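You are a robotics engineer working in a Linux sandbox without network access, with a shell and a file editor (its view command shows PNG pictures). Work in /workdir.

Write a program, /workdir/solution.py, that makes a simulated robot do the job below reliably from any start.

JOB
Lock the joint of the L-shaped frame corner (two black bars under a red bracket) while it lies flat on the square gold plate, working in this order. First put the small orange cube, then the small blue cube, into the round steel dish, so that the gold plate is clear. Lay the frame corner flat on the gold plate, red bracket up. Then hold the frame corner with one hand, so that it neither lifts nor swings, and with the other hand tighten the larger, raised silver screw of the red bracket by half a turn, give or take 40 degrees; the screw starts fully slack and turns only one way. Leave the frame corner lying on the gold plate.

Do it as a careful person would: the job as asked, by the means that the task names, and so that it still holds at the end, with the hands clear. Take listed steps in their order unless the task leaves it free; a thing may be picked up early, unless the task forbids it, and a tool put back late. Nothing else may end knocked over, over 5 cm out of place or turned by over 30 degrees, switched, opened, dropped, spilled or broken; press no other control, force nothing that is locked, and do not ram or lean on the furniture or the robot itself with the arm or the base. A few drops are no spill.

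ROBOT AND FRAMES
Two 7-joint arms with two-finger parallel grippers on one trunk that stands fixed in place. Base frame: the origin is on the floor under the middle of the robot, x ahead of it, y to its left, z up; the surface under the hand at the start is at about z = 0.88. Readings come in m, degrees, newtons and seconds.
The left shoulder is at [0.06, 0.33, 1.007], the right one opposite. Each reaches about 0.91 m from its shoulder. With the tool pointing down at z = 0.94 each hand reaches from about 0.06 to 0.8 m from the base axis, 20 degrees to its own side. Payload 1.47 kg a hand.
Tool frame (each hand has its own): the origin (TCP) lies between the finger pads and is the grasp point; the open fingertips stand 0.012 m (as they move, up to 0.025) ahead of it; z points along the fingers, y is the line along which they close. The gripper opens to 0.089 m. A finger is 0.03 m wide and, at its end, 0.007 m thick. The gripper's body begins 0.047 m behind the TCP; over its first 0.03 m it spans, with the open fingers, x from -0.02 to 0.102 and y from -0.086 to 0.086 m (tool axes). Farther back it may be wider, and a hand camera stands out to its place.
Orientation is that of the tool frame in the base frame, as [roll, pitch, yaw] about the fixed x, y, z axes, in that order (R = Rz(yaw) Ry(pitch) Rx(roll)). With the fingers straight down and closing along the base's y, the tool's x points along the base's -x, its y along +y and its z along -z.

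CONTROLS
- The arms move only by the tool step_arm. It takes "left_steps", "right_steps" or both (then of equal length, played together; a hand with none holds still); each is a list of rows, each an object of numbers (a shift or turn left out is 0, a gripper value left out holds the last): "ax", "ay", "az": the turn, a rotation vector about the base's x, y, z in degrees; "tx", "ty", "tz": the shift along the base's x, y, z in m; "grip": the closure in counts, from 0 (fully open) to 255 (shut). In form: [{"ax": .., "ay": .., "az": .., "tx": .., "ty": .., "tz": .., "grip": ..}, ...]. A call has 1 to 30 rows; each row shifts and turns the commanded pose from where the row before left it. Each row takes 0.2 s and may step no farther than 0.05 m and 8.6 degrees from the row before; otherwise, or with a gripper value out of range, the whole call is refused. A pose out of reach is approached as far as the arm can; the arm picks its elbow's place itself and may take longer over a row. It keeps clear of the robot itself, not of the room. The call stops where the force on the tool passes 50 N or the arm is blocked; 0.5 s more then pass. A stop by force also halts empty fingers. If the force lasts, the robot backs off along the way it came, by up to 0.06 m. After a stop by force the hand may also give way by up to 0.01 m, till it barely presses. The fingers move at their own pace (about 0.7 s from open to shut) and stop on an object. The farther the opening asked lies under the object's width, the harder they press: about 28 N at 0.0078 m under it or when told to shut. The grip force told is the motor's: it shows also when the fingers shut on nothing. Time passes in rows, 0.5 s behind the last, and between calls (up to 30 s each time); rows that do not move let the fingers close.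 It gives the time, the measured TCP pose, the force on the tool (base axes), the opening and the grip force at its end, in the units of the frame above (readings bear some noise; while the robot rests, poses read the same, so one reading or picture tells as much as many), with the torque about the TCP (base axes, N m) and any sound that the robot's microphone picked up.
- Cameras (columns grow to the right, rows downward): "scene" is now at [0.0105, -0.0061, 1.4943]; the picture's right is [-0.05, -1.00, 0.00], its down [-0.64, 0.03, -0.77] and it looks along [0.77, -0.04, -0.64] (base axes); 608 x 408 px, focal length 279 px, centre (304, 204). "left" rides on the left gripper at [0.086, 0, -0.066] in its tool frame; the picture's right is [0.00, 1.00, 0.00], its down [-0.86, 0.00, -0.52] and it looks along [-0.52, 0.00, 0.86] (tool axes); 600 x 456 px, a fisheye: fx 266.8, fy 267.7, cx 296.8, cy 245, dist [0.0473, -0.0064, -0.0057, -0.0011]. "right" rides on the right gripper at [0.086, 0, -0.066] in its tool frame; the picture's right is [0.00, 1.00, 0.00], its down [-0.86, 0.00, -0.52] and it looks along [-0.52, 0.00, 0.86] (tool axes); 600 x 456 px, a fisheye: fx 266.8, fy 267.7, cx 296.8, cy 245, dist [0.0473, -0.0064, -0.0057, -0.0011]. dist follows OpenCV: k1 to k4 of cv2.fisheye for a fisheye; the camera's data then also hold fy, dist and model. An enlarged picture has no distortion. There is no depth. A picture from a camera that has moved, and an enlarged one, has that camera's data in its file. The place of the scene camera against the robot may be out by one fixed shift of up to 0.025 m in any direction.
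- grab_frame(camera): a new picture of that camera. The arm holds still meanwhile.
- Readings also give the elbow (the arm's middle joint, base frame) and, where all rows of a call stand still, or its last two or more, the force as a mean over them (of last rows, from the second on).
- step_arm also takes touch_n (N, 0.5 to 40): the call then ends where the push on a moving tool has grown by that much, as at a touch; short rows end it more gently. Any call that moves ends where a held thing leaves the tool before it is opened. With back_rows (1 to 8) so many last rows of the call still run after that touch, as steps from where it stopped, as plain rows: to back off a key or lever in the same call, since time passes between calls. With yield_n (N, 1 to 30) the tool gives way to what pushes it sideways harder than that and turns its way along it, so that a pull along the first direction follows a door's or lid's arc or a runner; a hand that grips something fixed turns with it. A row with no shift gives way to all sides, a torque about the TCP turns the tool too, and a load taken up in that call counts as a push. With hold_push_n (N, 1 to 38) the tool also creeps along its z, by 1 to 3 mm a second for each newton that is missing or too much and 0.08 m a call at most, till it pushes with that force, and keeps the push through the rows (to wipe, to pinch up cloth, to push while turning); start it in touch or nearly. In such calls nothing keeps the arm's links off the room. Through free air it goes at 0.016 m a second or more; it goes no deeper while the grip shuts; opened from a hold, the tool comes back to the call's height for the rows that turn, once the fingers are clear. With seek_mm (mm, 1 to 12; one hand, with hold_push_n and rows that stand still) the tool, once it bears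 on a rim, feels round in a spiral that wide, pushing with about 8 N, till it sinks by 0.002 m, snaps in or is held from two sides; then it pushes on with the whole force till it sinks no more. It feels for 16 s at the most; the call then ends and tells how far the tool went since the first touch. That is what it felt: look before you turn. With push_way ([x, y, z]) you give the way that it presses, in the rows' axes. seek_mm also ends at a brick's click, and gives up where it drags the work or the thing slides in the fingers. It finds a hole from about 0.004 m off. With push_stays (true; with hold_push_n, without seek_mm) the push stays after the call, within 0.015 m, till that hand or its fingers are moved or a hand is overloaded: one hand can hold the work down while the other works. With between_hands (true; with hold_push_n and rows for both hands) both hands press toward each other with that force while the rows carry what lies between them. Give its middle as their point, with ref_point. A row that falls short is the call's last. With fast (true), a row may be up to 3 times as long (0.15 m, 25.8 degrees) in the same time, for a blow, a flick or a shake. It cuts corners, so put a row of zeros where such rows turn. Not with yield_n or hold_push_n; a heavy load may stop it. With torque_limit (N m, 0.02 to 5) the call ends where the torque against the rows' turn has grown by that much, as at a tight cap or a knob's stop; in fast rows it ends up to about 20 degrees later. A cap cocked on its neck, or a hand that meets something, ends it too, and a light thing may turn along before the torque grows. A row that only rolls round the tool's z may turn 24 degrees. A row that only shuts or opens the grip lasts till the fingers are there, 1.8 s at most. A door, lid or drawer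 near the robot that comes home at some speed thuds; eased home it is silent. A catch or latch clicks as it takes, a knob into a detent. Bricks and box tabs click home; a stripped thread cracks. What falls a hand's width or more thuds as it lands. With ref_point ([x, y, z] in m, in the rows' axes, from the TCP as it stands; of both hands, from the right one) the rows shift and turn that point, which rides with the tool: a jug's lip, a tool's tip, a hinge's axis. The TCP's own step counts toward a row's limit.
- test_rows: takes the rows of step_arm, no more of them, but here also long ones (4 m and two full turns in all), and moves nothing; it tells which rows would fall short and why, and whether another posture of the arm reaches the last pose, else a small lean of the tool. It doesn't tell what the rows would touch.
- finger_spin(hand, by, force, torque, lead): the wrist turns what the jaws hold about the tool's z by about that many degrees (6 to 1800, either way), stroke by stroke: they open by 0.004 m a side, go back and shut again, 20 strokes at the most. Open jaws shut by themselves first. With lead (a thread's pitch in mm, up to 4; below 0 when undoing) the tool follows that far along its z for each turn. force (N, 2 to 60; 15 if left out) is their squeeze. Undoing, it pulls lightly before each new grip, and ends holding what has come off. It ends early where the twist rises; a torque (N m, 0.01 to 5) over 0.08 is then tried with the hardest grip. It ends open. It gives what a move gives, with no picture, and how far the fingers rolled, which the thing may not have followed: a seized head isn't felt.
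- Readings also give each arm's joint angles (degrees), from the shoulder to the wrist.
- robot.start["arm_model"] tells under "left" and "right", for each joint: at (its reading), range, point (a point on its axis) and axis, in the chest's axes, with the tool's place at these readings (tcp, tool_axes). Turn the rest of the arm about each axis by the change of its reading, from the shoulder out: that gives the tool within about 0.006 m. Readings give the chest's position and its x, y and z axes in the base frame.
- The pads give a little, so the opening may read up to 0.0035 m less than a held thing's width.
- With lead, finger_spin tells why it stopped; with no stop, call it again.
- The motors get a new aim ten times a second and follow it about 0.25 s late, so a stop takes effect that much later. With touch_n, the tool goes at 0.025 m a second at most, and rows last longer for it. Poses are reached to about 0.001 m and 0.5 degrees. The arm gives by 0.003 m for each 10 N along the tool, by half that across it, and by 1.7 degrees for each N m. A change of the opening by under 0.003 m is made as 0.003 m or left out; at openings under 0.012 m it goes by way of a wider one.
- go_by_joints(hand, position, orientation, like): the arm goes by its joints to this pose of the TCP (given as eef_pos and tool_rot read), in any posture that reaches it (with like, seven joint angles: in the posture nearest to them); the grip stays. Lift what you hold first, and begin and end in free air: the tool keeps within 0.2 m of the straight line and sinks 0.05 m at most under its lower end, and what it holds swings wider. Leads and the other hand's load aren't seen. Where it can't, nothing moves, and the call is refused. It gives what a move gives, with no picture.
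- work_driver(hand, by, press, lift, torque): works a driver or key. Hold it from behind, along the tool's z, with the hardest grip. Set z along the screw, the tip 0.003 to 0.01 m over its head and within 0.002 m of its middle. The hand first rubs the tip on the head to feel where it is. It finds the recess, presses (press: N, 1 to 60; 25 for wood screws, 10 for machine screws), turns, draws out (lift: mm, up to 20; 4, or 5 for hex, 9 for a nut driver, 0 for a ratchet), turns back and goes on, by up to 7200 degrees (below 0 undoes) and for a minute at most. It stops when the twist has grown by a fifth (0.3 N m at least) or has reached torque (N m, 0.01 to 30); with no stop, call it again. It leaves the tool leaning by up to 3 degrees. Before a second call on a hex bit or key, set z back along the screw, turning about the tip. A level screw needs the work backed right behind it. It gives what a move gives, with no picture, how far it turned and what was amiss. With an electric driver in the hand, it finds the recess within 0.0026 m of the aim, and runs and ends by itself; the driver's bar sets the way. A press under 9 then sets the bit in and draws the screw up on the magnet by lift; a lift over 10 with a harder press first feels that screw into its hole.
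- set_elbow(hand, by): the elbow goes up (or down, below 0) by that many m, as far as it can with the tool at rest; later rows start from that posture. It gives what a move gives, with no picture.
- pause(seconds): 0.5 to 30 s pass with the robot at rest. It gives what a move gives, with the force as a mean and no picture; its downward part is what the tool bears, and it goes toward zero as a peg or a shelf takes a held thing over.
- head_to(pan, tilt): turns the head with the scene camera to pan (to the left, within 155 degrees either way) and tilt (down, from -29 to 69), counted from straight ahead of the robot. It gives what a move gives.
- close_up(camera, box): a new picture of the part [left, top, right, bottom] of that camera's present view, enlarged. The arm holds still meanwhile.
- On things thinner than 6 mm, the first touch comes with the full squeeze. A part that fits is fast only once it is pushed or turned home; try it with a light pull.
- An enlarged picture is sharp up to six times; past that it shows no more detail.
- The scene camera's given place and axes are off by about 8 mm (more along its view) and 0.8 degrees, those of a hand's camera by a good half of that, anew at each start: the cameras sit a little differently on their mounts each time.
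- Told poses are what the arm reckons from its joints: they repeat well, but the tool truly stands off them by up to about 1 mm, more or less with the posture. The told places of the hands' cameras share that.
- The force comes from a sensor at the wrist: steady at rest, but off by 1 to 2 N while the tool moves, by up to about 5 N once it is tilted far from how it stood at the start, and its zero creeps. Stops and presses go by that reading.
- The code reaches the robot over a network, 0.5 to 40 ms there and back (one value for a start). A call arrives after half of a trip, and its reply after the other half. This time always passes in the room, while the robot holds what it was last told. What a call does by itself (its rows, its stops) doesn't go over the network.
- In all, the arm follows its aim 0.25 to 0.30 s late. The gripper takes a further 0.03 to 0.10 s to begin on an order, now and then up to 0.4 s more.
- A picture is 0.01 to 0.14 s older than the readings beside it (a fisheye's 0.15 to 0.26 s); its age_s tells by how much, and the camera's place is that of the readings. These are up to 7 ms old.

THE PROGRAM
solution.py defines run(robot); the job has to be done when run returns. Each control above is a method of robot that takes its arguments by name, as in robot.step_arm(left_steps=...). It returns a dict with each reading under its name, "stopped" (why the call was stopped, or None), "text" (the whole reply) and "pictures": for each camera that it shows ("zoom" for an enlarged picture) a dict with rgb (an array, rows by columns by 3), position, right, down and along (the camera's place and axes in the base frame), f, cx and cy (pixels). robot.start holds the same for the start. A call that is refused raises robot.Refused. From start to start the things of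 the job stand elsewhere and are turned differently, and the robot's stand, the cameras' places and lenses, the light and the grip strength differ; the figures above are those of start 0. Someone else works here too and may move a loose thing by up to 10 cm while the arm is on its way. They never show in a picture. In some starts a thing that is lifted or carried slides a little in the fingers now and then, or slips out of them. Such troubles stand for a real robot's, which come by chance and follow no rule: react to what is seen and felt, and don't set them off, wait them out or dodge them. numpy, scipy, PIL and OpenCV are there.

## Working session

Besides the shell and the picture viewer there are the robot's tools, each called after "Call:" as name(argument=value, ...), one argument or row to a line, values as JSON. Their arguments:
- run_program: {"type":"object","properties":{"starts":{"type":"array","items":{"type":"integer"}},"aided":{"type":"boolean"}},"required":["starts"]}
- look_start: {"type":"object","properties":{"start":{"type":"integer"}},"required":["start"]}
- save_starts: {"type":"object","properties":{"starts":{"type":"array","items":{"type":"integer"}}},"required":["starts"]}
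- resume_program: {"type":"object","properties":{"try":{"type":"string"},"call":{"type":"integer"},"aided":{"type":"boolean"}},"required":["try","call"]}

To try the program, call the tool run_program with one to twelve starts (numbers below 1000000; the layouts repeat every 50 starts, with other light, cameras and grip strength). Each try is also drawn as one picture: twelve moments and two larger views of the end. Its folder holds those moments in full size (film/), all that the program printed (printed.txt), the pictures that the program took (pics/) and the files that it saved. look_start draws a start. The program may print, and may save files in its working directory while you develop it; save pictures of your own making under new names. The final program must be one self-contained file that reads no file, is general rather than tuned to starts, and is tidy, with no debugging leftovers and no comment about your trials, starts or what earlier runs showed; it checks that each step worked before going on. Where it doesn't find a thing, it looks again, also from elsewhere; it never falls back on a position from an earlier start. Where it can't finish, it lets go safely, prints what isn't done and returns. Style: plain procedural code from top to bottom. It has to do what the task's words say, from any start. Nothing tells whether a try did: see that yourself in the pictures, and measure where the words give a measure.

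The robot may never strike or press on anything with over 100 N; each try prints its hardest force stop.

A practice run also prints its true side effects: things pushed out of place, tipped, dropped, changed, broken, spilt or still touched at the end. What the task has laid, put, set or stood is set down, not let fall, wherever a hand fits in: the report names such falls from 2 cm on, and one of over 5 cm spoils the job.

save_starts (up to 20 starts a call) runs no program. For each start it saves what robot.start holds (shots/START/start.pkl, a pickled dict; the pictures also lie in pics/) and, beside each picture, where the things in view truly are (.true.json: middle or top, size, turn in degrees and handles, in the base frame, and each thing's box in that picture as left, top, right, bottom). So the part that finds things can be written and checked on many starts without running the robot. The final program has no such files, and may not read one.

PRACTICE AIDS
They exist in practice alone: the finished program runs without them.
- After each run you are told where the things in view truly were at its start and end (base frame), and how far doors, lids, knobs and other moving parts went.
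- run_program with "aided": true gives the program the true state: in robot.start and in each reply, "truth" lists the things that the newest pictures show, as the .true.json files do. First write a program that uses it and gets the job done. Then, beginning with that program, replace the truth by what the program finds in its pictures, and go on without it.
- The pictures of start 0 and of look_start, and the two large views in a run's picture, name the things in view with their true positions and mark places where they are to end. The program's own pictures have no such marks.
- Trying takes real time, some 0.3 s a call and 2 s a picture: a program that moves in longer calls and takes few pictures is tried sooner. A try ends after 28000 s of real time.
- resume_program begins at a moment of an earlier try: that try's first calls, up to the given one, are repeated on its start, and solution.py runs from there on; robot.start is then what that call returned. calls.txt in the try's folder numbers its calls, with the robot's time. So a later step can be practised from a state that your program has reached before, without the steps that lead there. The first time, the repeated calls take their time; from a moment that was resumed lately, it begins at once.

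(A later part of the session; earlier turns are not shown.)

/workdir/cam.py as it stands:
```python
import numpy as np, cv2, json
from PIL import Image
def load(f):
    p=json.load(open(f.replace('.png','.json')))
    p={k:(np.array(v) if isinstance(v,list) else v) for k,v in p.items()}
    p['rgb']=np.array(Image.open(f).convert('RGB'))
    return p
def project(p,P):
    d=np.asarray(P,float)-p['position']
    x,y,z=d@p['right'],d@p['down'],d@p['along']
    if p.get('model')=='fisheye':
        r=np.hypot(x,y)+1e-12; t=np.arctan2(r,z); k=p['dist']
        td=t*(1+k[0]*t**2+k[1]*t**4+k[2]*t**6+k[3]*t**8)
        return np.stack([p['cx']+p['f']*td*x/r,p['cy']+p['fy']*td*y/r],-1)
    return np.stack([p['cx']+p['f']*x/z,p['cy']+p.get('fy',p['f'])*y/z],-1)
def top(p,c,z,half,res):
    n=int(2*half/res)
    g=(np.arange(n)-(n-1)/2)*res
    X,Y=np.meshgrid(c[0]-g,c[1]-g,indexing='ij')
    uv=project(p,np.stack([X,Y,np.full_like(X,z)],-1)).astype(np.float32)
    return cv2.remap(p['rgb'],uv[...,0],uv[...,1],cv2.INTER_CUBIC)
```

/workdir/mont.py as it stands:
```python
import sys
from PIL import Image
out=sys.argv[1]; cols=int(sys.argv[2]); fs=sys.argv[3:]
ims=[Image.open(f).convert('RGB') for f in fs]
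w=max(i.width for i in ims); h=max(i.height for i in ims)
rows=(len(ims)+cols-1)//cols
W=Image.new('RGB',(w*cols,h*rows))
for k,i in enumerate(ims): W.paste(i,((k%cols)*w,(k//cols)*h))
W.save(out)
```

View /workdir/pics/a.png

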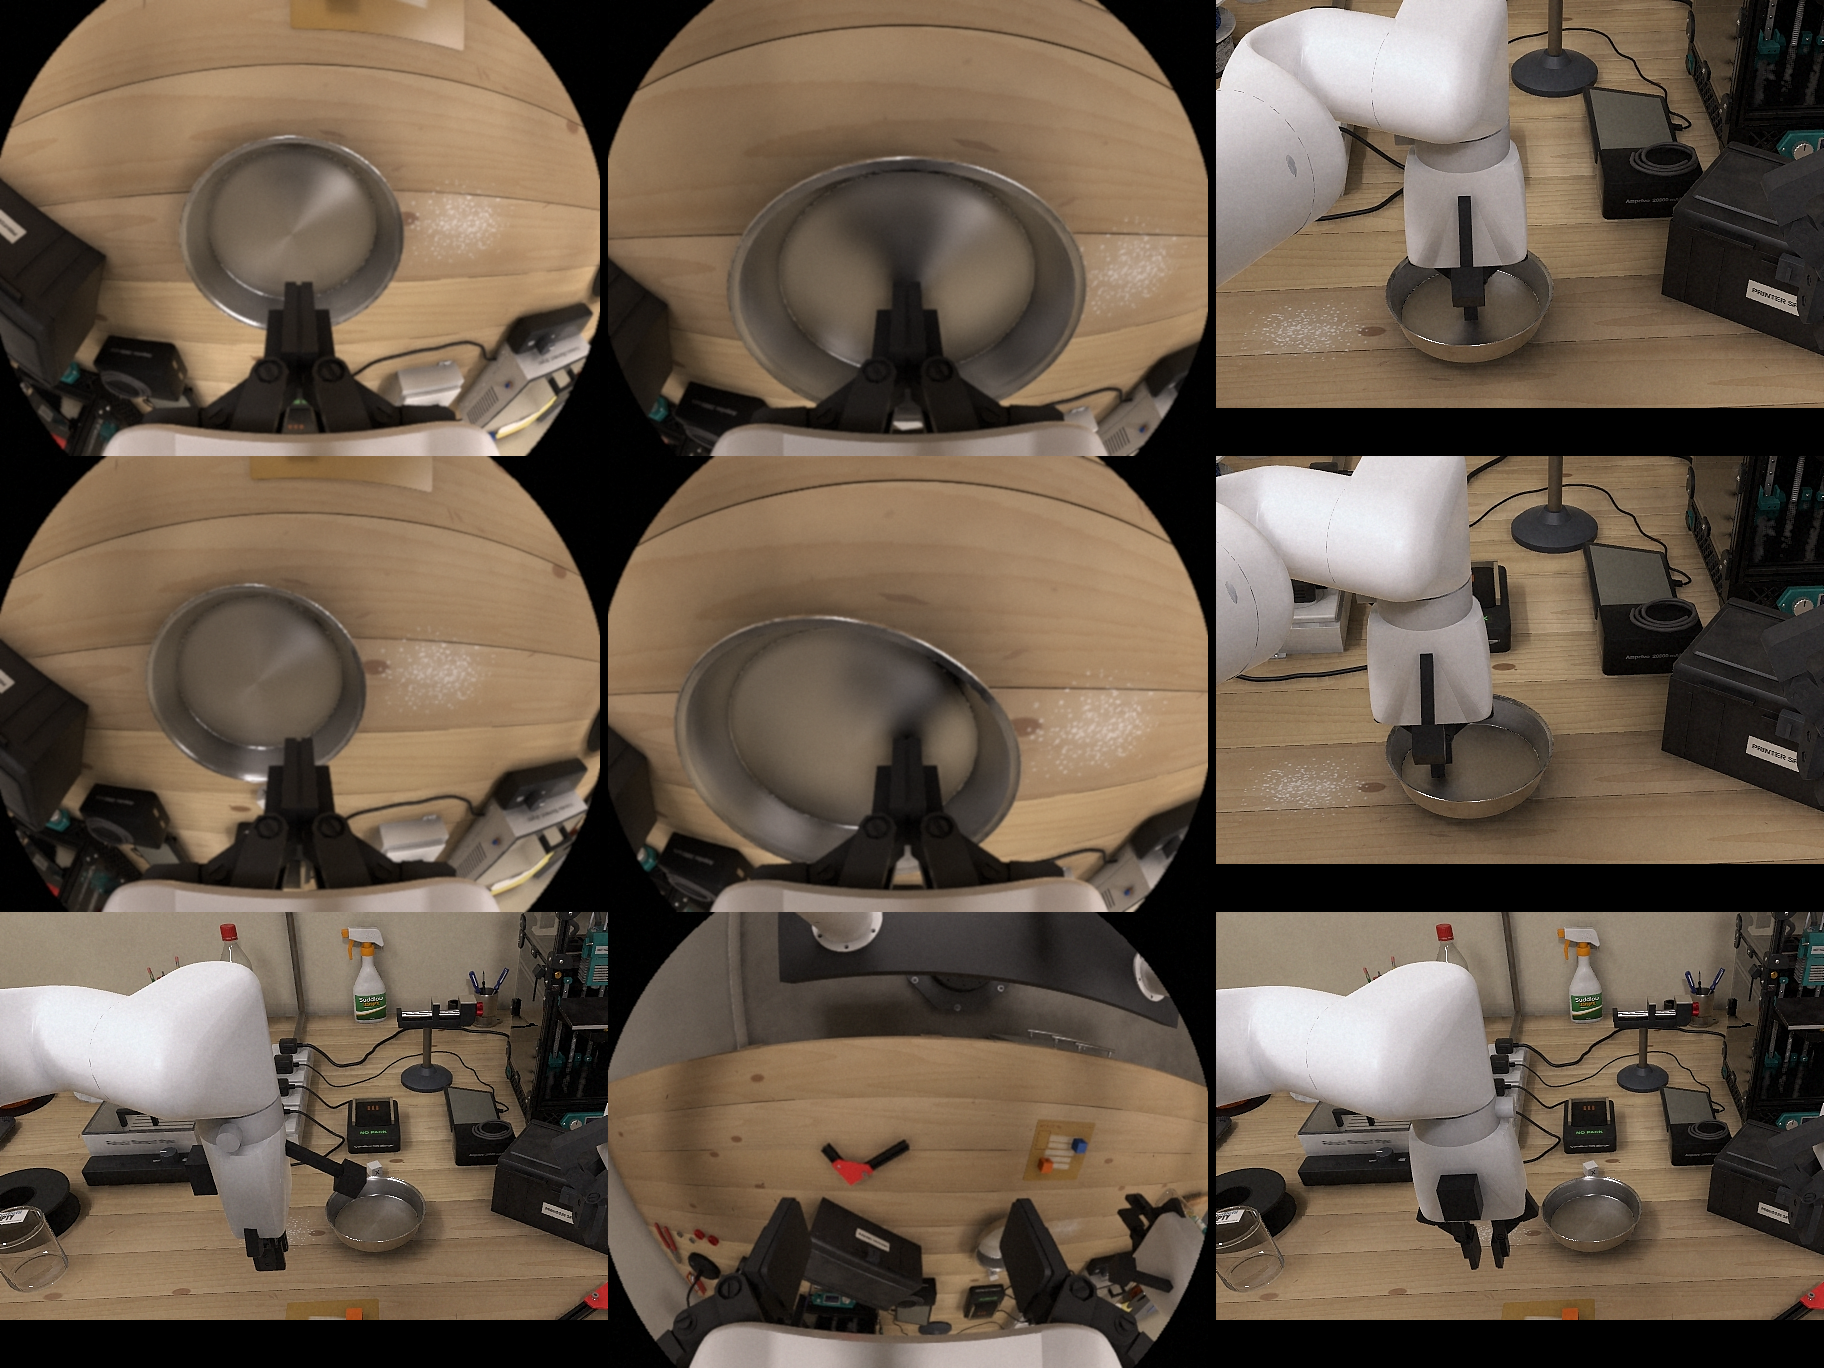

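```bash
cd /workdir; cat > chk.py <<'E'
import pickle, numpy as np, cv2
from scipy.spatial.transform import Rotation as Rot
from PIL import Image
from cam import *
ims=[]
for s in range(20):
    d=pickle.load(open(f'shots/{s}/start.pkl','rb'))
    for h in ['left','right']:
        p=d['pictures'][h]; R=Rot.from_euler('xyz',d[h+'_tool_rot'],degrees=True); t=np.array(d[h+'_eef_pos'])
        if s<6: print(s,h,np.round(R.inv().apply(p['position']-t),4),np.round(R.inv().apply(p['along']),3),p['f'],p['cx'],p['cy'],p['fy'],p['dist'],p['rgb'].shape, d['pictures']['scene']['f'], d['pictures']['scene']['rgb'].shape)
        if h=='left':
            im=p['rgb'].copy()
            im=cv2.resize(im[260:380,130:470],None,fx=1.3,fy=1.3,interpolation=cv2.INTER_CUBIC)
            for y in (-1,1):
                for x in (-.015,.015):
                    u=project(p,t+R.apply([x,y*0.0444,0.0124]))
                    cv2.circle(im,(int((u[0]-130)*1.3),int((u[1]-260)*1.3)),2,(0,255,0),-1)
            ims.append(im)
Image.fromarray(np.vstack([np.hstack(ims[i*4:i*4+4]) for i in range(5)])).save('pics/a.png')
E
python3 chk.py
```

```text
0 left [ 0.0855  0.0001 -0.0669] [-0.517  0.001  0.856] 266.8 296.8 245.0 267.7 [ 0.0473 -0.0064 -0.0057 -0.0011] (456, 600, 3) 279.4 (408, 608, 3)
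0 right [ 0.0859 -0.0001 -0.067 ] [-0.517  0.001  0.856] 266.8 296.8 245.0 267.7 [ 0.0473 -0.0064 -0.0057 -0.0011] (456, 600, 3) 279.4 (408, 608, 3)
1 left [ 0.0855  0.0008 -0.0669] [-0.518  0.001  0.856] 266.8 296.8 245.0 267.7 [ 0.0473 -0.0064 -0.0057 -0.0011] (456, 600, 3) 287.4 (408, 608, 3)
1 right [ 0.0858  0.     -0.0667] [-0.517  0.001  0.856] 266.8 296.8 245.0 267.7 [ 0.0473 -0.0064 -0.0057 -0.0011] (456, 600, 3) 287.4 (408, 608, 3)
2 left [ 0.086  -0.0007 -0.0671] [-0.517  0.     0.856] 266.8 296.8 245.0 267.7 [ 0.0473 -0.0064 -0.0057 -0.0011] (456, 600, 3) 289.4 (408, 608, 3)
2 right [ 0.0864 -0.0004 -0.0665] [-0.517 -0.001  0.856] 266.8 296.8 245.0 267.7 [ 0.0473 -0.0064 -0.0057 -0.0011] (456, 600, 3) 289.4 (408, 608, 3)
3 left [ 0.0874 -0.0007 -0.0671] [-0.516 -0.     0.857] 266.8 296.8 245.0 267.7 [ 0.0473 -0.0064 -0.0057 -0.0011] (456, 600, 3) 242.2 (408, 608, 3)
3 right [ 0.087   0.     -0.0668] [-0.516 -0.001  0.856] 266.8 296.8 245.0 267.7 [ 0.0473 -0.0064 -0.0057 -0.0011] (456, 600, 3) 242.2 (408, 608, 3)
4 left [ 0.0873  0.0002 -0.0671] [-0.516  0.     0.857] 266.8 296.8 245.0 267.7 [ 0.0473 -0.0064 -0.0057 -0.0011] (456, 600, 3) 237.0 (408, 608, 3)
4 right [ 0.0871  0.0001 -0.067 ] [-0.517  0.001  0.856] 266.8 296.8 245.0 267.7 [ 0.0473 -0.0064 -0.0057 -0.0011] (456, 600, 3) 237.0 (408, 608, 3)
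5 left [ 0.0877 -0.0002 -0.0671] [-0.517  0.     0.856] 266.8 296.8 245.0 267.7 [ 0.0473 -0.0064 -0.0057 -0.0011] (456, 600, 3) 259.3 (408, 608, 3)
5 right [ 0.0871  0.0003 -0.067 ] [-0.518  0.     0.856] 266.8 296.8 245.0 267.7 [ 0.0473 -0.0064 -0.0057 -0.0011] (456, 600, 3) 259.3 (408, 608, 3)
```

View /workdir/pics/a.png

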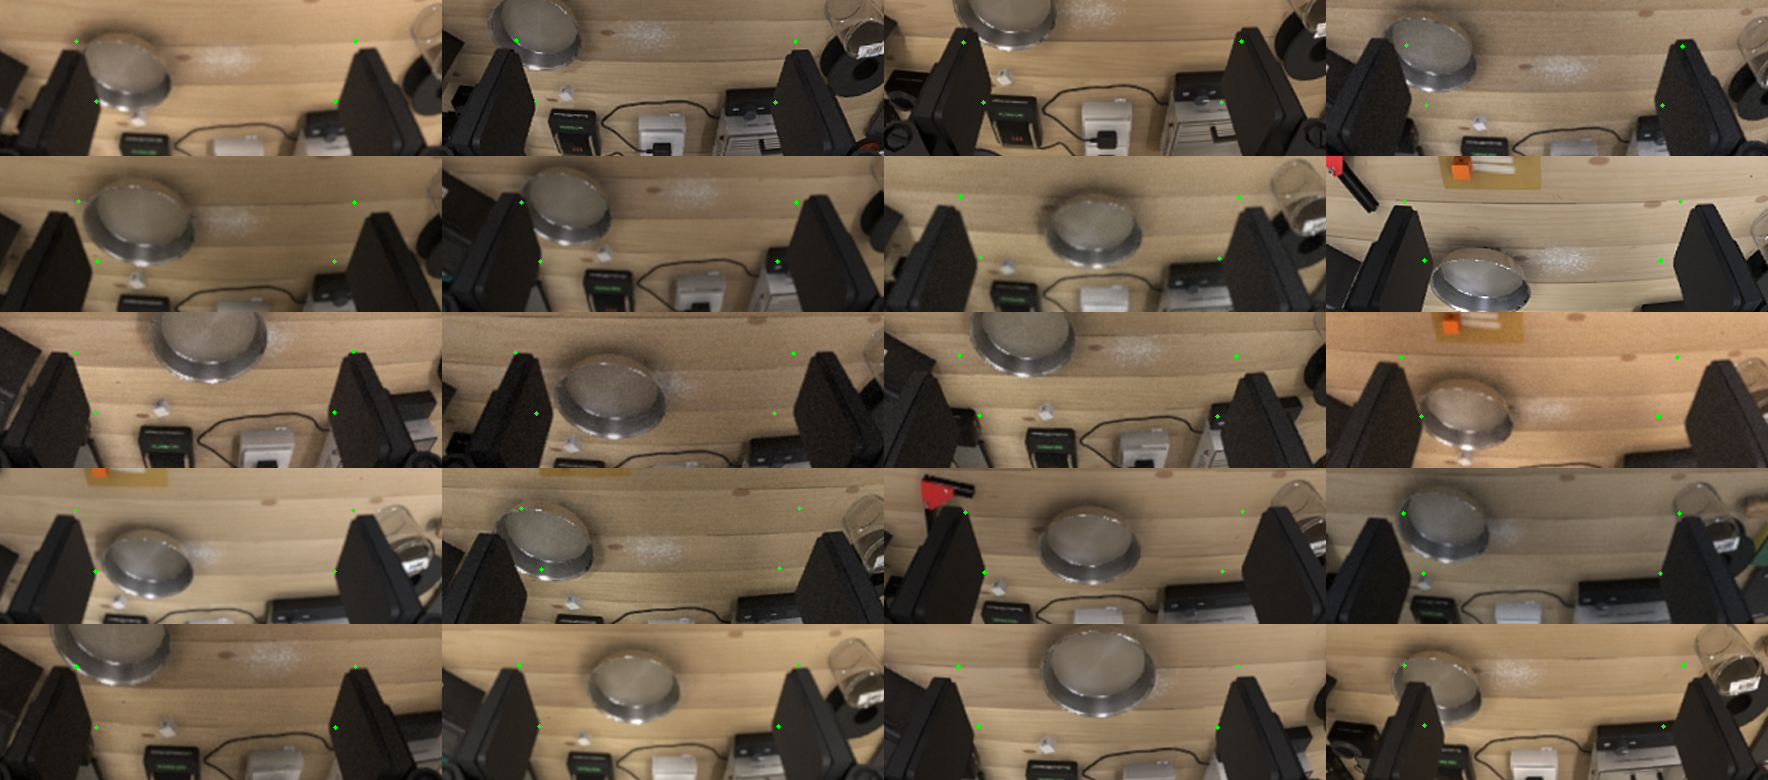

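```bash
cd /workdir; cat > devlib.py <<'E'
import numpy as np, json, pickle
from scipy.spatial.transform import Rotation as Rot
from PIL import Image
S={}; AIM={}
TABLE=0.88
def upd(r):
    S.update(r); return r
def unit(a):
    return np.array([np.cos(np.radians(a)),np.sin(np.radians(a)),0.])
def wrap(a,period=360): return (a+period/2)%period-period/2
def pose(h):
    return np.array(S[h+'_eef_pos']), Rot.from_euler('xyz',S[h+'_tool_rot'],degrees=True)
def tool_rot(heading,lean=0):
    return Rot.from_euler('xyz',[180,lean,heading],degrees=True)
def init(robot):
    upd(robot.start)
    for h in ('left','right'):
        p,R=pose(h); AIM[h]=dict(p=p,R=R,heading=180.,lean=0.)
def tip(w): return float(np.interp(w,[0,0.01,0.023,0.033,0.047,0.068,0.089],[0.0244,0.0252,0.0255,0.0248,0.0235,0.0194,0.0124]))
def counts(w): return int(round(np.clip(255*(1-w/0.0888),0,255)))
def rows_to(h,p=None,heading=None,lean=None,width=None,step=0.035,turn=8,n=None):
    a=AIM[h]
    p=a['p'] if p is None else np.array(p,float)
    heading=a['heading'] if heading is None else heading
    lean=a['lean'] if lean is None else lean
    d=p-a['p']
    n=n or int(max(1,np.ceil(np.linalg.norm(d)/step),np.ceil((np.hypot(heading-a['heading'],lean-a['lean'])+0.5)/turn)))
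    rows=[];R=a['R']
    for k in range(1,n+1):
        Rn=tool_rot(a['heading']+(heading-a['heading'])*k/n,a['lean']+(lean-a['lean'])*k/n)
        row=dict(zip(('tx','ty','tz','ax','ay','az'),map(float,np.r_[d/n,(Rn*R.inv()).as_rotvec(degrees=True)])))
        if width is not None: row['grip']=counts(width)
        rows.append(row); R=Rn
    return rows,dict(p=p,R=R,heading=heading,lean=lean)
def move(robot,h,p=None,heading=None,lean=None,width=None,step=0.035,turn=8,**kw):
    rows,new=rows_to(h,p,heading,lean,width,step,turn)
    for i in range(0,len(rows),30):
        r=upd(robot.step_arm(**{h+'_steps':rows[i:i+30]},**kw))
        if r['stopped']: break
    p,R=pose(h)
    if r['stopped'] or np.linalg.norm(p-new['p'])>0.004:
        if 'touch_n' not in kw: print('SHORT',h,new['p'],new['heading'],new['lean'],p,r['text'][:600])
        e=R.as_euler('xyz',degrees=True)
        new=dict(p=p,R=R,heading=new['heading']+wrap(e[2]-new['heading']),lean=e[1])
    AIM[h]=new
    return r
def grip(robot,h,w):
    return upd(robot.step_arm(**{h+'_steps':[dict(grip=counts(w))]}))
def brief(tag,h):
    print(tag,h,S['time_s'],S[h+'_eef_pos'],S[h+'_tool_rot'],'F',S[h+'_wrist_force'],'T',S[h+'_torque'],'w',S[h+'_gripper_width'],S[h+'_grasp_force'],'j',S[h+'_joint angles'],'stop:',(S['stopped'] or '')[:90])
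def truth(r):
    return {t['name']:t for t in r['truth'] if 'centre' in t}
def zoom_at(robot,cam,pic,P,half):
    d=np.asarray(P,float)-pic['position']
    x,y,z=d@pic['right'],d@pic['down'],d@pic['along']
    if 'dist' in pic:
        r=np.hypot(x,y)+1e-12; t=np.arctan2(r,z); k=pic['dist']
        td=t*(1+k[0]*t**2+k[1]*t**4+k[2]*t**6+k[3]*t**8)
        u,v=pic['cx']+pic['f']*td*x/r,pic['cy']+pic['fy']*td*y/r
    else: u,v=pic['cx']+pic['f']*x/z,pic['cy']+pic['f']*y/z
    return robot.close_up(camera=cam,box=[int(u-half),int(v-half),int(u+half),int(v+half)])
E
cat > exp.py <<'E'
SH={'left':np.array([0.06,0.33,0]),'right':np.array([0.06,-0.33,0])}
PARK={'left':[0.30,0.33,1.12],'right':[0.30,-0.33,1.12]}
def see(robot,cam): return truth(robot.grab_frame(camera=cam))
def run(robot):
    init(robot)
    T=truth(robot.start)
    move(robot,'right',PARK['right'],heading=90); brief('park','right')
    move(robot,'left',PARK['left'],heading=270); brief('park','left')
    T.update(see(robot,'scene'))
    dish=np.array(T['steel parts dish']['centre'])
    h='left' if dish[1]>0 else 'right'
    H0=360 if h=='left' else 0
    for k,name in enumerate(['orange test cube','blue test cube']):
        c=np.array(T[name]['centre'])
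        move(robot,h,c+[-0.01,0,0.10],heading=H0,lean=-20,width=0.05); brief('hover',h)
        T.update(see(robot,h)); c=np.array(T[name]['centre'])
        z=tool_rot(H0,-20).apply([0,0,1])
        g=c+[0,0,-0.003]-z*0.0255
        move(robot,h,g+[0,0,0.03]); see(robot,h)
        move(robot,h,g,step=0.006,touch_n=5); brief('down',h)
        grip(robot,h,0.0); brief('grip',h)
        see(robot,h)
        move(robot,h,g+[0,0,0.055]); brief('lift',h)
        T.update(see(robot,h)); dish=np.array(T['steel parts dish']['centre'])
        d=dish-SH[h]; hd=np.degrees(np.arctan2(d[1],d[0]))
        spot=dish+unit(hd)*(0.01 if k==0 else -0.03)
        z=tool_rot(hd,-20).apply([0,0,1])
        q=np.array([spot[0],spot[1],0.893+0.007])-z*0.0255
        move(robot,h,[q[0],q[1],g[2]+0.055],heading=H0+hd); brief('over dish',h)
        see(robot,h)
        move(robot,h,q+[0,0,-0.01],step=0.004,touch_n=3); brief('set',h)
        grip(robot,h,0.036); brief('open',h)
        move(robot,h,q+[0,0,0.07]); T.update(see(robot,h)); print(T[name])
    move(robot,h,PARK[h],heading=270 if h=='left' else 90,lean=0)
    h='right'
    for it in range(3):
        f=T['frame corner']; yaw=f['yaw']; c=np.array(f['centre'])
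        g=c+unit(yaw)*0.012-unit(yaw+90)*0.0315
        hd=wrap(yaw-55)+55; fin=180
        if not -60<hd<170: hd=wrap(yaw+180-55)+55; fin=0
        move(robot,h,[g[0],g[1],0.88+0.0255+[0.09,0.04,0.03][it]],heading=hd,width=0.05); brief('hover',h)
        T.update(see(robot,h))
    g[2]=0.88+0.0255+0.002
    move(robot,h,g,step=0.006,touch_n=5); brief('down',h)
    grip(robot,h,0); brief('grip',h); see(robot,h)
    move(robot,h,g+[0,0,0.02]); upd(robot.pause(seconds=0.5)); brief('lift',h); print(see(robot,h)['frame corner'])
    pl=np.array(T['gold build plate']['centre'])
    q=pl+unit(180)*0.012-unit(270)*0.0315; q[2]=g[2]+0.001
    move(robot,h,q+[0,0,0.02],heading=fin); brief('over',h); print(see(robot,h)['frame corner'])
    move(robot,h,q-[0,0,0.01],step=0.003,touch_n=3); brief('set',h)
    grip(robot,h,0.04)
    move(robot,h,q+[0,0,0.08]); T.update(see(robot,h)); print(T['frame corner'],T['frame corner screw'])
    move(robot,h,q+[0.06,-0.15,0.12],heading=0)
    f=T['frame corner']; yaw=f['yaw']%360; c=np.array(f['centre'])
    g=c+unit(yaw)*0.057-unit(yaw+90)*0.0315; g[2]=0.881+0.0015+0.015*np.sin(np.radians(35))+0.0255*np.cos(np.radians(35))
    h='left'
    move(robot,h,g+[0,0,0.07],heading=yaw,lean=35,width=0.04); brief('hover',h); see(robot,h)
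    move(robot,h,g+[0,0,0.025])
    move(robot,h,g,step=0.005,touch_n=4); brief('down',h)
    grip(robot,h,0); brief('grip',h); T.update(see(robot,h)); print(T['frame corner'],T['frame corner screw'])
    s=np.array(T['frame corner screw']['centre'])
    h='right'
    move(robot,h,[s[0]+0.04,s[1],0.96],heading=0,width=0.022); brief('near',h)
    for z in [0.96,0.926]:
      for hd in [0,45,90,-45,-90]:
        rows,_=rows_to(h,[s[0],s[1],z],heading=hd)
        print(z,hd,robot.test_rows(right_steps=rows)['text'][:300])
    r=robot.grab_frame(camera='scene'); zoom_at(robot,'scene',r['pictures']['scene'],s+[0,0,0.05],70)
    robot.grab_frame(camera='left'); robot.grab_frame(camera='right')
E
cat devlib.py exp.py > solution.py
```

```text
(no output)
```

Call:
run_program(
  starts=[0],
  aided=true,
)

```text
start 0: the program ran to its end; ended at 93 s after 77 calls; force stops 0; side effects: frame corner is still touched; picture: runs/004_start0/film.png
truly, at the start (base frame, m): orange test cube middle [0.47, 0.02, 0.891], turned -90.0 degrees; steel parts dish middle [0.653, -0.011, 0.901], turned 167.0 degrees; blue test cube middle [0.43, 0.08, 0.891], turned -90.0 degrees; frame corner middle [0.441, -0.29, 0.889], turned 124.0 degrees; gold build plate top [0.45, 0.05, 0.881], turned -90.0 degrees; gold build plate middle [0.45, 0.05, 0.881], turned -90.0 degrees; spares case latch middle [0.606, -0.28, 0.965], slid to 0.0 (shut 0.0, open 0.026); spares case lid middle [0.666, -0.323, 0.977], turned to -0.0 degrees (shut 0.0, open 96.0); spares case middle [0.664, -0.321, 0.924], turned -125.0 degrees
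truly, at the end (base frame, m): steel parts dish middle [0.653, -0.011, 0.901], turned 167.0 degrees; frame corner middle [0.439, -0.29, 0.89], turned 124.0 degrees; gold build plate top [0.461, 0.058, 0.881], turned -90.0 degrees; frame corner screw middle [0.477, -0.29, 0.902], turned to 0.0 degrees (shut 0.0, open 1440.0); spares case latch middle [0.606, -0.28, 0.965], slid to 0.0 (shut 0.0, open 0.026); spares case lid middle [0.666, -0.323, 0.977], turned to -0.0 degrees (shut 0.0, open 96.0); spares case middle [0.664, -0.321, 0.924], turned -125.0 degrees; gold build plate middle [0.461, 0.058, 0.881], turned -90.0 degrees; braided cable middle [0.834, -0.217, 0.931]; power bank middle [0.832, -0.202, 0.904], turned -90.0 degrees; printer door middle [0.793, -0.471, 1.053], turned to 57.1 degrees (shut 0.0, open 100.0); black fan duct middle [0.766, -0.547, 0.902], turned -99.0 degrees; white test cube middle [0.788, -0.01, 0.89], turned -65.0 degrees
truly, parts that move: spares case latch slides from 0 (shut) to 26 (open) mm: 0 at the start, 0 to 0 on the way, 0 at the end; spares case lid turns from 0 (shut) to 96 (open) degrees: -0 at the start, -0 to -0 on the way, -0 at the end; frame corner screw turns from 0 (shut) to 1440 (open) degrees: 0 at the start, 0 to 0 on the way, 0 at the end; printer door turns from 0 (shut) to 100 (open) degrees: 57.1 at the start, 57.1 to 57.1 on the way, 57.1 at the end; filament dryer dial turns from 0 (shut) to 180 (open) degrees: 0 at the start, 0 to 0 on the way, 0 at the end
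_wrist_force: [0.2, 0.5, 0.1]
right_torque: [-0.06, 0.04, 0.0]
right_gripper_width: 0.0
right_grasp_force: 22.7
right_joint angles: [11.5, -9.4, -1.9, 133.9, -0.5, 55.6, -114.5]
right_elbow: [0.0641, -0.3311
over right 51.2 [0.4599, -0.2632, 0.9273] [-179.8, 0.0, 124.3] F [0.2, 0.5, 0.1] T [-0.06, 0.04, 0.0] w 0.0 22.7 j [11.5, -9.4, -1.9, 133.9, -0.5, 55.6, -114.5] stop: stopped in row 1 (right hand): the held thing left the tool; the commanded pose is now the
{'name': 'frame corner', 'centre': [0.439, -0.29, 0.889], 'size': [0.12, 0.078, 0.019], 'yaw': 124.0, 'tilt': 0, 'foot_top_z': [0.88, 0.899]}
set right 76.0 [0.4385, 0.0672, 0.9053] [-179.8, 0.0, 124.4] F [-0.4, 0.5, 0.0] T [-0.06, -0.06, 0.0] w 0.0 22.0 j [31.8, 19.0, 16.4, 103.7, -6.2, 58.4, -73.8] stop: stopped in row 22 (right hand): the force on the tool changed by as much as was asked; the
{'name': 'frame corner', 'centre': [0.439, -0.29, 0.889], 'size': [0.12, 0.078, 0.019], 'yaw': 124.0, 'tilt': 0, 'foot_top_z': [0.88, 0.899]} {'name': 'frame corner screw', 'centre': [0.479, -0.291, 0.902], 'moves': 'turns', 'axis': [0.0, 0.0, -1.0], 'pivot': [0.479, -0.291, 0.9], 'now': 0.0, 'shut_open': [0.0, 1440.0]}
hover left 86.7 [0.433, -0.2243, 0.9826] [-180.0, 34.7, 124.0] F [-0.1, 0.2, -0.4] T [-0.06, -0.04, 0.01] w 0.04 0.0 j [47.0, 17.8, 9.6, 106.6, -6.8, 21.2, -175.2] stop: 
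down left 89.5 [0.433, -0.2245, 0.9116] [-179.9, 34.8, 124.1] F [-0.3, -0.1, -0.3] T [-0.01, -0.05, 0.04] w 0.04 0.1 j [38.7, 24.9, 17.1, 109.7, -23.1, 12.4, -162.7] stop: 
grip left 90.7 [0.4329, -0.2246, 0.9118] [-179.8, 34.8, 124.1] F [-0.3, 0.3, -0.3] T [-0.06, -0.07, 0.0] w 0.0152 27.7 j [38.7, 24.9, 17.2, 109.7, -23.0, 12.4, -162.8] stop: 
{'name': 'frame corner', 'centre': [0.439, -0.29, 0.89], 'size': [0.12, 0.078, 0.019], 'yaw': 124.0, 'tilt': 0, 'foot_top_z': [0.88, 0.899]} {'name': 'frame corner screw', 'centre': [0.477, -0.29, 0.902], 'moves': 'turns', 'axis': [0.0, 0.0, -1.0], 'pivot': [0.477, -0.29, 0.9], 'now': 0.0, 'shut_open': [0.0, 1440.0]}
near right 92.8 [0.5171, -0.2902, 0.9592] [-179.9, 0.3, 0.2] F [-0.7, 0.5, -0.2] T [-0.05, -0.1, -0.01] w 0.022 0.1 j [14.2, -1.3, -9.1, 119.7, -0.1, 61.9, 4.9] stop: 
0.96 0 every row is in reach
0.96 45 every row is in reach
0.96 90 every row is in reach
0.96 -45 every row is in reach
0.96 -90 every row is in reach
0.926 0 every row is in reach
0.926 45 every row is in reach
0.926 90 every row is in reach
0.926 -45 every row is in reach
0.926 -90 every row is in reach
```

```bash
cd /workdir; cut -c1-260 runs/004_start0/printed.txt | grep -v "^left\|^right\|^chest\|^head" | head -50; ls runs/004_start0/pics | grep png | tr '\n' ' '
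```

```text
park right 3.0 [0.2999, -0.3297, 1.1196] [-180.0, -0.3, 89.8] F [0.0, 0.3, 0.2] T [-0.05, 0.0, 0.0] w 0.0888 0.1 j [33.0, -48.3, -17.8, 127.9, -13.1, 98.8, -70.8] stop: 
park left 6.0 [0.2996, 0.3309, 1.1204] [-179.9, -0.1, -89.9] F [-0.1, 0.2, 0.0] T [-0.02, -0.01, 0.01] w 0.0888 0.1 j [26.7, -47.1, -14.6, 128.0, -10.7, 98.0, -74.8] stop: 
hover right 9.3 [0.46, 0.0208, 0.9903] [180.0, -20.2, 0.2] F [0.0, 0.0, 0.1] T [0.02, -0.01, -0.03] w 0.05 0.0 j [21.5, 1.4, 24.8, 116.5, -19.8, 49.7, 57.2] stop: 
down right 12.2 [0.4607, 0.0206, 0.9111] [180.0, -20.1, 0.2] F [-0.1, 0.2, 0.3] T [0.0, 0.0, -0.05] w 0.05 0.0 j [22.1, 7.7, 23.6, 122.7, -27.9, 39.1, 65.0] stop: 
grip right 13.4 [0.4607, 0.0207, 0.9112] [180.0, -20.1, 0.2] F [-0.2, 0.2, 0.1] T [0.0, -0.02, -0.05] w 0.02 28.0 j [22.1, 7.7, 23.6, 122.7, -27.9, 39.0, 65.0] stop: 
lift right 14.4 [0.46, 0.0203, 0.9662] [180.0, -20.1, 0.3] F [0.0, 0.3, 0.0] T [-0.01, 0.01, -0.06] w 0.02 27.8 j [21.6, 2.9, 24.5, 118.8, -21.6, 46.3, 59.1] stop: 
over dish right 16.4 [0.6535, -0.0105, 0.9657] [-180.0, -20.2, 28.2] F [-0.1, 0.0, 0.1] T [0.0, -0.02, -0.04] w 0.02 28.1 j [9.7, 27.6, 23.0, 89.3, -14.8, 45.4, 8.8] stop: 
set right 19.8 [0.6537, -0.0099, 0.9238] [-180.0, -20.1, 28.2] F [0.2, 0.1, 0.9] T [-0.03, 0.02, -0.03] w 0.02 27.3 j [10.5, 30.0, 21.7, 92.5, -16.4, 40.0, 10.2] stop: stopped in row 14 (right hand): the force on the tool changed by as much as was asked; the
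open right 20.7 [0.6536, -0.0099, 0.9237] [-180.0, -20.1, 28.2] F [-0.2, 0.3, 0.3] T [-0.03, -0.03, -0.04] w 0.036 0.2 j [10.5, 30.0, 21.7, 92.5, -16.4, 40.0, 10.2] stop: 
{'name': 'orange test cube', 'centre': [0.662, -0.005, 0.904], 'size': [0.02, 0.02, 0.02], 'yaw': -62.0, 'tilt': 0, 'foot_top_z': [0.894, 0.914]}
hover right 24.2 [0.4188, 0.0794, 0.9906] [179.7, -20.3, 0.1] F [-0.1, 0.1, 0.4] T [0.01, 0.02, -0.05] w 0.05 0.0 j [29.6, 5.6, 25.8, 111.1, -23.7, 54.4, 67.4] stop: 
down right 27.1 [0.4207, 0.0793, 0.9116] [179.9, -19.8, 0.1] F [-0.1, 0.4, 0.3] T [-0.03, 0.01, -0.06] w 0.05 0.1 j [30.2, 11.5, 24.2, 117.2, -30.3, 44.2, 73.9] stop: 
grip right 28.3 [0.4206, 0.0793, 0.9116] [179.9, -19.8, 0.1] F [-0.1, 0.5, 0.4] T [-0.04, 0.01, -0.06] w 0.02 27.6 j [30.2, 11.5, 24.3, 117.2, -30.3, 44.1, 73.9] stop: 
lift right 29.3 [0.42, 0.0795, 0.9664] [179.9, -19.8, 0.1] F [0.1, 0.5, 0.2] T [-0.05, 0.02, -0.07] w 0.02 27.9 j [29.7, 7.2, 25.4, 113.2, -24.9, 51.2, 68.7] stop: 
over dish right 32.2 [0.6175, -0.0292, 0.9671] [179.9, -20.0, 28.3] F [0.0, 0.3, 0.2] T [-0.02, 0.0, -0.04] w 0.02 28.2 j [9.7, 19.1, 21.1, 100.7, -10.4, 41.8, 6.8] stop: 
set right 35.5 [0.6176, -0.0283, 0.9242] [179.9, -20.0, 28.3] F [0.0, 0.4, 0.5] T [-0.03, -0.02, -0.04] w 0.02 27.5 j [10.5, 21.9, 19.9, 103.9, -12.3, 35.9, 8.2] stop: stopped in row 14 (right hand): the force on the tool changed by as much as was asked; the
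open right 37.4 [0.6178, -0.0294, 0.9241] [-180.0, -20.0, 28.3] F [-0.1, 0.3, 0.1] T [-0.01, -0.02, -0.04] w 0.036 0.1 j [10.4, 21.8, 19.9, 104.0, -12.2, 35.8, 8.1] stop: 
{'name': 'blue test cube', 'centre': [0.626, -0.023, 0.904], 'size': [0.02, 0.02, 0.02], 'yaw': -62.0, 'tilt': 0, 'foot_top_z': [0.894, 0.914]}
hover right 44.1 [0.4604, -0.264, 0.9953] [-179.7, -0.1, 124.4] F [0.2, 0.2, 0.5] T [-0.02, 0.01, -0.01] w 0.05 0.1 j [11.4, -13.0, -1.9, 125.9, -0.5, 67.4, -114.6] stop: 
hover right 45.1 [0.4607, -0.2632, 0.9456] [-179.8, 0.0, 124.4] F [0.2, 0.4, 0.5] T [-0.06, 0.03, 0.0] w 0.05 0.0 j [11.5, -10.5, -1.9, 131.9, -0.5, 58.8, -114.5] stop: 
hover right 46.0 [0.46, -0.2634, 0.9347] [-179.8, 0.0, 124.4] F [0.0, 0.5, 0.2] T [-0.06, 0.0, 0.0] w 0.05 0.0 j [11.5, -9.9, -1.9, 133.1, -0.5, 57.0, -114.5] stop: 
down right 47.7 [0.4602, -0.2635, 0.907] [-179.8, 0.0, 124.4] F [0.0, 0.2, 0.2] T [-0.03, 0.0, 0.01] w 0.05 0.0 j [11.5, -7.7, -2.0, 135.8, -0.4, 52.0, -114.6] stop: 
grip right 48.9 [0.4601, -0.2635, 0.907] [-179.9, 0.0, 124.4] F [-0.1, 0.4, 0.1] T [-0.03, -0.02, 0.01] w 0.0148 27.4 j [11.5, -7.7, -2.0, 135.8, -0.4, 52.0, -114.6] stop: 
lift right 50.8 [0.46, -0.2636, 0.927] [-179.8, 0.0, 124.4] F [0.3, 0.3, 0.0] T [-0.03, 0.04, 0.01] w 0.0 23.0 j [11.5, -9.4, -2.0, 133.9, -0.5, 55.6, -114.6] stop: 
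{'name': 'frame corner', 'centre': [0.439, -0.29, 0.889], 'size': [0.12, 0.078, 0.019], 'yaw': 124.0, 'tilt': 0, 'foot_top_z': [0.88, 0.899]}
SHORT right [0.438  0.0815 0.9285] 180 0 [ 0.4599 -0.2632  0.9273] time_s: 51.2
over right 51.2 [0.4599, -0.2632, 0.9273] [-179.8, 0.0, 124.3] F [0.2, 0.5, 0.1] T [-0.06, 0.04, 0.0] w 0.0 22.7 j [11.5, -9.4, -1.9, 133.9, -0.5, 55.6, -114.5] stop: stopped in row 1 (right hand): the held thing left the tool; the commanded pose is now the
{'name': 'frame corner', 'centre': [0.439, -0.29, 0.889], 'size': [0.12, 0.078, 0.019], 'yaw': 124.0, 'tilt': 0, 'foot_top_z': [0.88, 0.899]}
set right 76.0 [0.4385, 0.0672, 0.9053] [-179.8, 0.0, 124.4] F [-0.4, 0.5, 0.0] T [-0.06, -0.06, 0.0] w 0.0 22.0 j [31.8, 19.0, 16.4, 103.7, -6.2, 58.4, -73.8] stop: stopped in row 22 (right hand): the force on the tool changed by as much as was asked; the
{'name': 'frame corner', 'centre': [0.439, -0.29, 0.889], 'size': [0.12, 0.078, 0.019], 'yaw': 124.0, 'tilt': 0, 'foot_top_z': [0.88, 0.899]} {'name': 'frame corner screw', 'centre': [0.479, -0.291, 0.902], 'moves': 'turns', 'axis': [0.0, 0.0, -1.0], 'pivot': 
hover left 86.7 [0.433, -0.2243, 0.9826] [-180.0, 34.7, 124.0] F [-0.1, 0.2, -0.4] T [-0.06, -0.04, 0.01] w 0.04 0.0 j [47.0, 17.8, 9.6, 106.6, -6.8, 21.2, -175.2] stop: 
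down left 89.5 [0.433, -0.2245, 0.9116] [-179.9, 34.8, 124.1] F [-0.3, -0.1, -0.3] T [-0.01, -0.05, 0.04] w 0.04 0.1 j [38.7, 24.9, 17.1, 109.7, -23.1, 12.4, -162.7] stop: 
grip left 90.7 [0.4329, -0.2246, 0.9118] [-179.8, 34.8, 124.1] F [-0.3, 0.3, -0.3] T [-0.06, -0.07, 0.0] w 0.0152 27.7 j [38.7, 24.9, 17.2, 109.7, -23.0, 12.4, -162.8] stop: 
{'name': 'frame corner', 'centre': [0.439, -0.29, 0.89], 'size': [0.12, 0.078, 0.019], 'yaw': 124.0, 'tilt': 0, 'foot_top_z': [0.88, 0.899]} {'name': 'frame corner screw', 'centre': [0.477, -0.29, 0.902], 'moves': 'turns', 'axis': [0.0, 0.0, -1.0], 'pivot': [0
near right 92.8 [0.5171, -0.2902, 0.9592] [-179.9, 0.3, 0.2] F [-0.7, 0.5, -0.2] T [-0.05, -0.1, -0.01] w 0.022 0.1 j [14.2, -1.3, -9.1, 119.7, -0.1, 61.9, 4.9] stop: 
0.96 0 every row is in reach
0.96 45 every row is in reach
0.96 90 every row is in reach
0.96 -45 every row is in reach
0.96 -90 every row is in reach
0.926 0 every row is in reach
0.926 45 every row is in reach
0.926 90 every row is in reach
0.926 -45 every row is in reach
0.926 -90 every row is in reach
000_left.png 000_right.png 000_scene.png 004_scene.png 006_right.png 008_right.png 012_right.png 014_right.png 016_right.png 021_right.png 023_right.png 026_right.png 029_right.png 031_right.png 034_right.png 039_right.png 043_right.png 045_right.png 047_right.png 050_right.png 054_right.png 056_right.png 067_right.png 071_left.png 076_left.png 089_scene.png 090_zoom.png 091_left.png 092_right.png 
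```

View /workdir/runs/004_start0/film.png

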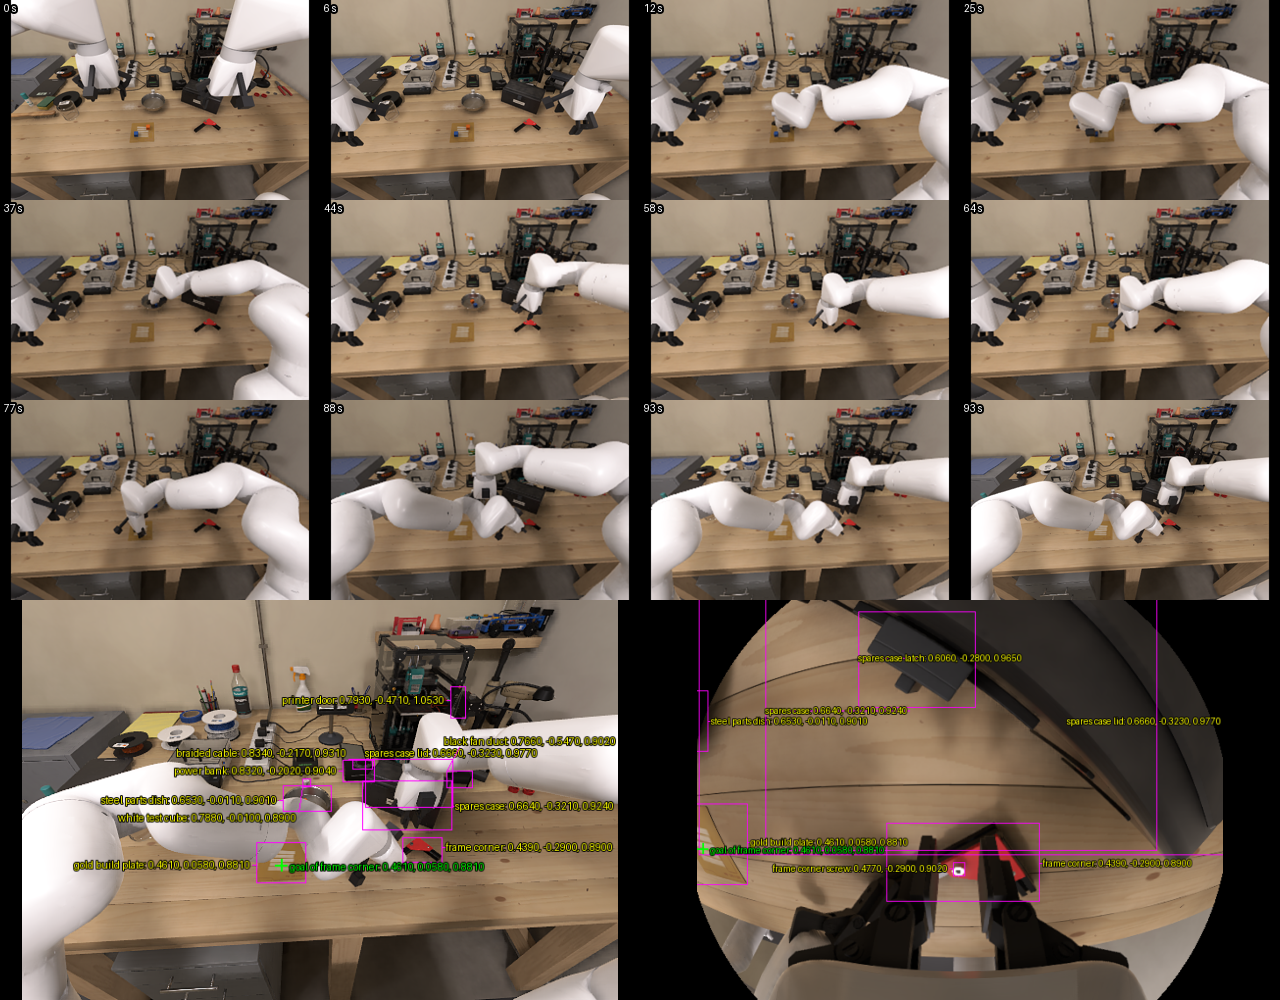

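```bash
cd /workdir; P=runs/004_start0/pics; python3 mont.py pics/a.png 3 $P/008_right.png $P/012_right.png $P/039_right.png $P/047_right.png $P/050_right.png $P/054_right.png $P/067_right.png $P/076_left.png $P/090_zoom.png; grep -n "held\|sound\|heard" runs/004_start0/printed.txt | cut -c1-400
```

```text
43:over right 51.2 [0.4599, -0.2632, 0.9273] [-179.8, 0.0, 124.3] F [0.2, 0.5, 0.1] T [-0.06, 0.04, 0.0] w 0.0 22.7 j [11.5, -9.4, -1.9, 133.9, -0.5, 55.6, -114.5] stop: stopped in row 1 (right hand): the held thing left the tool; the commanded pose is now the
```

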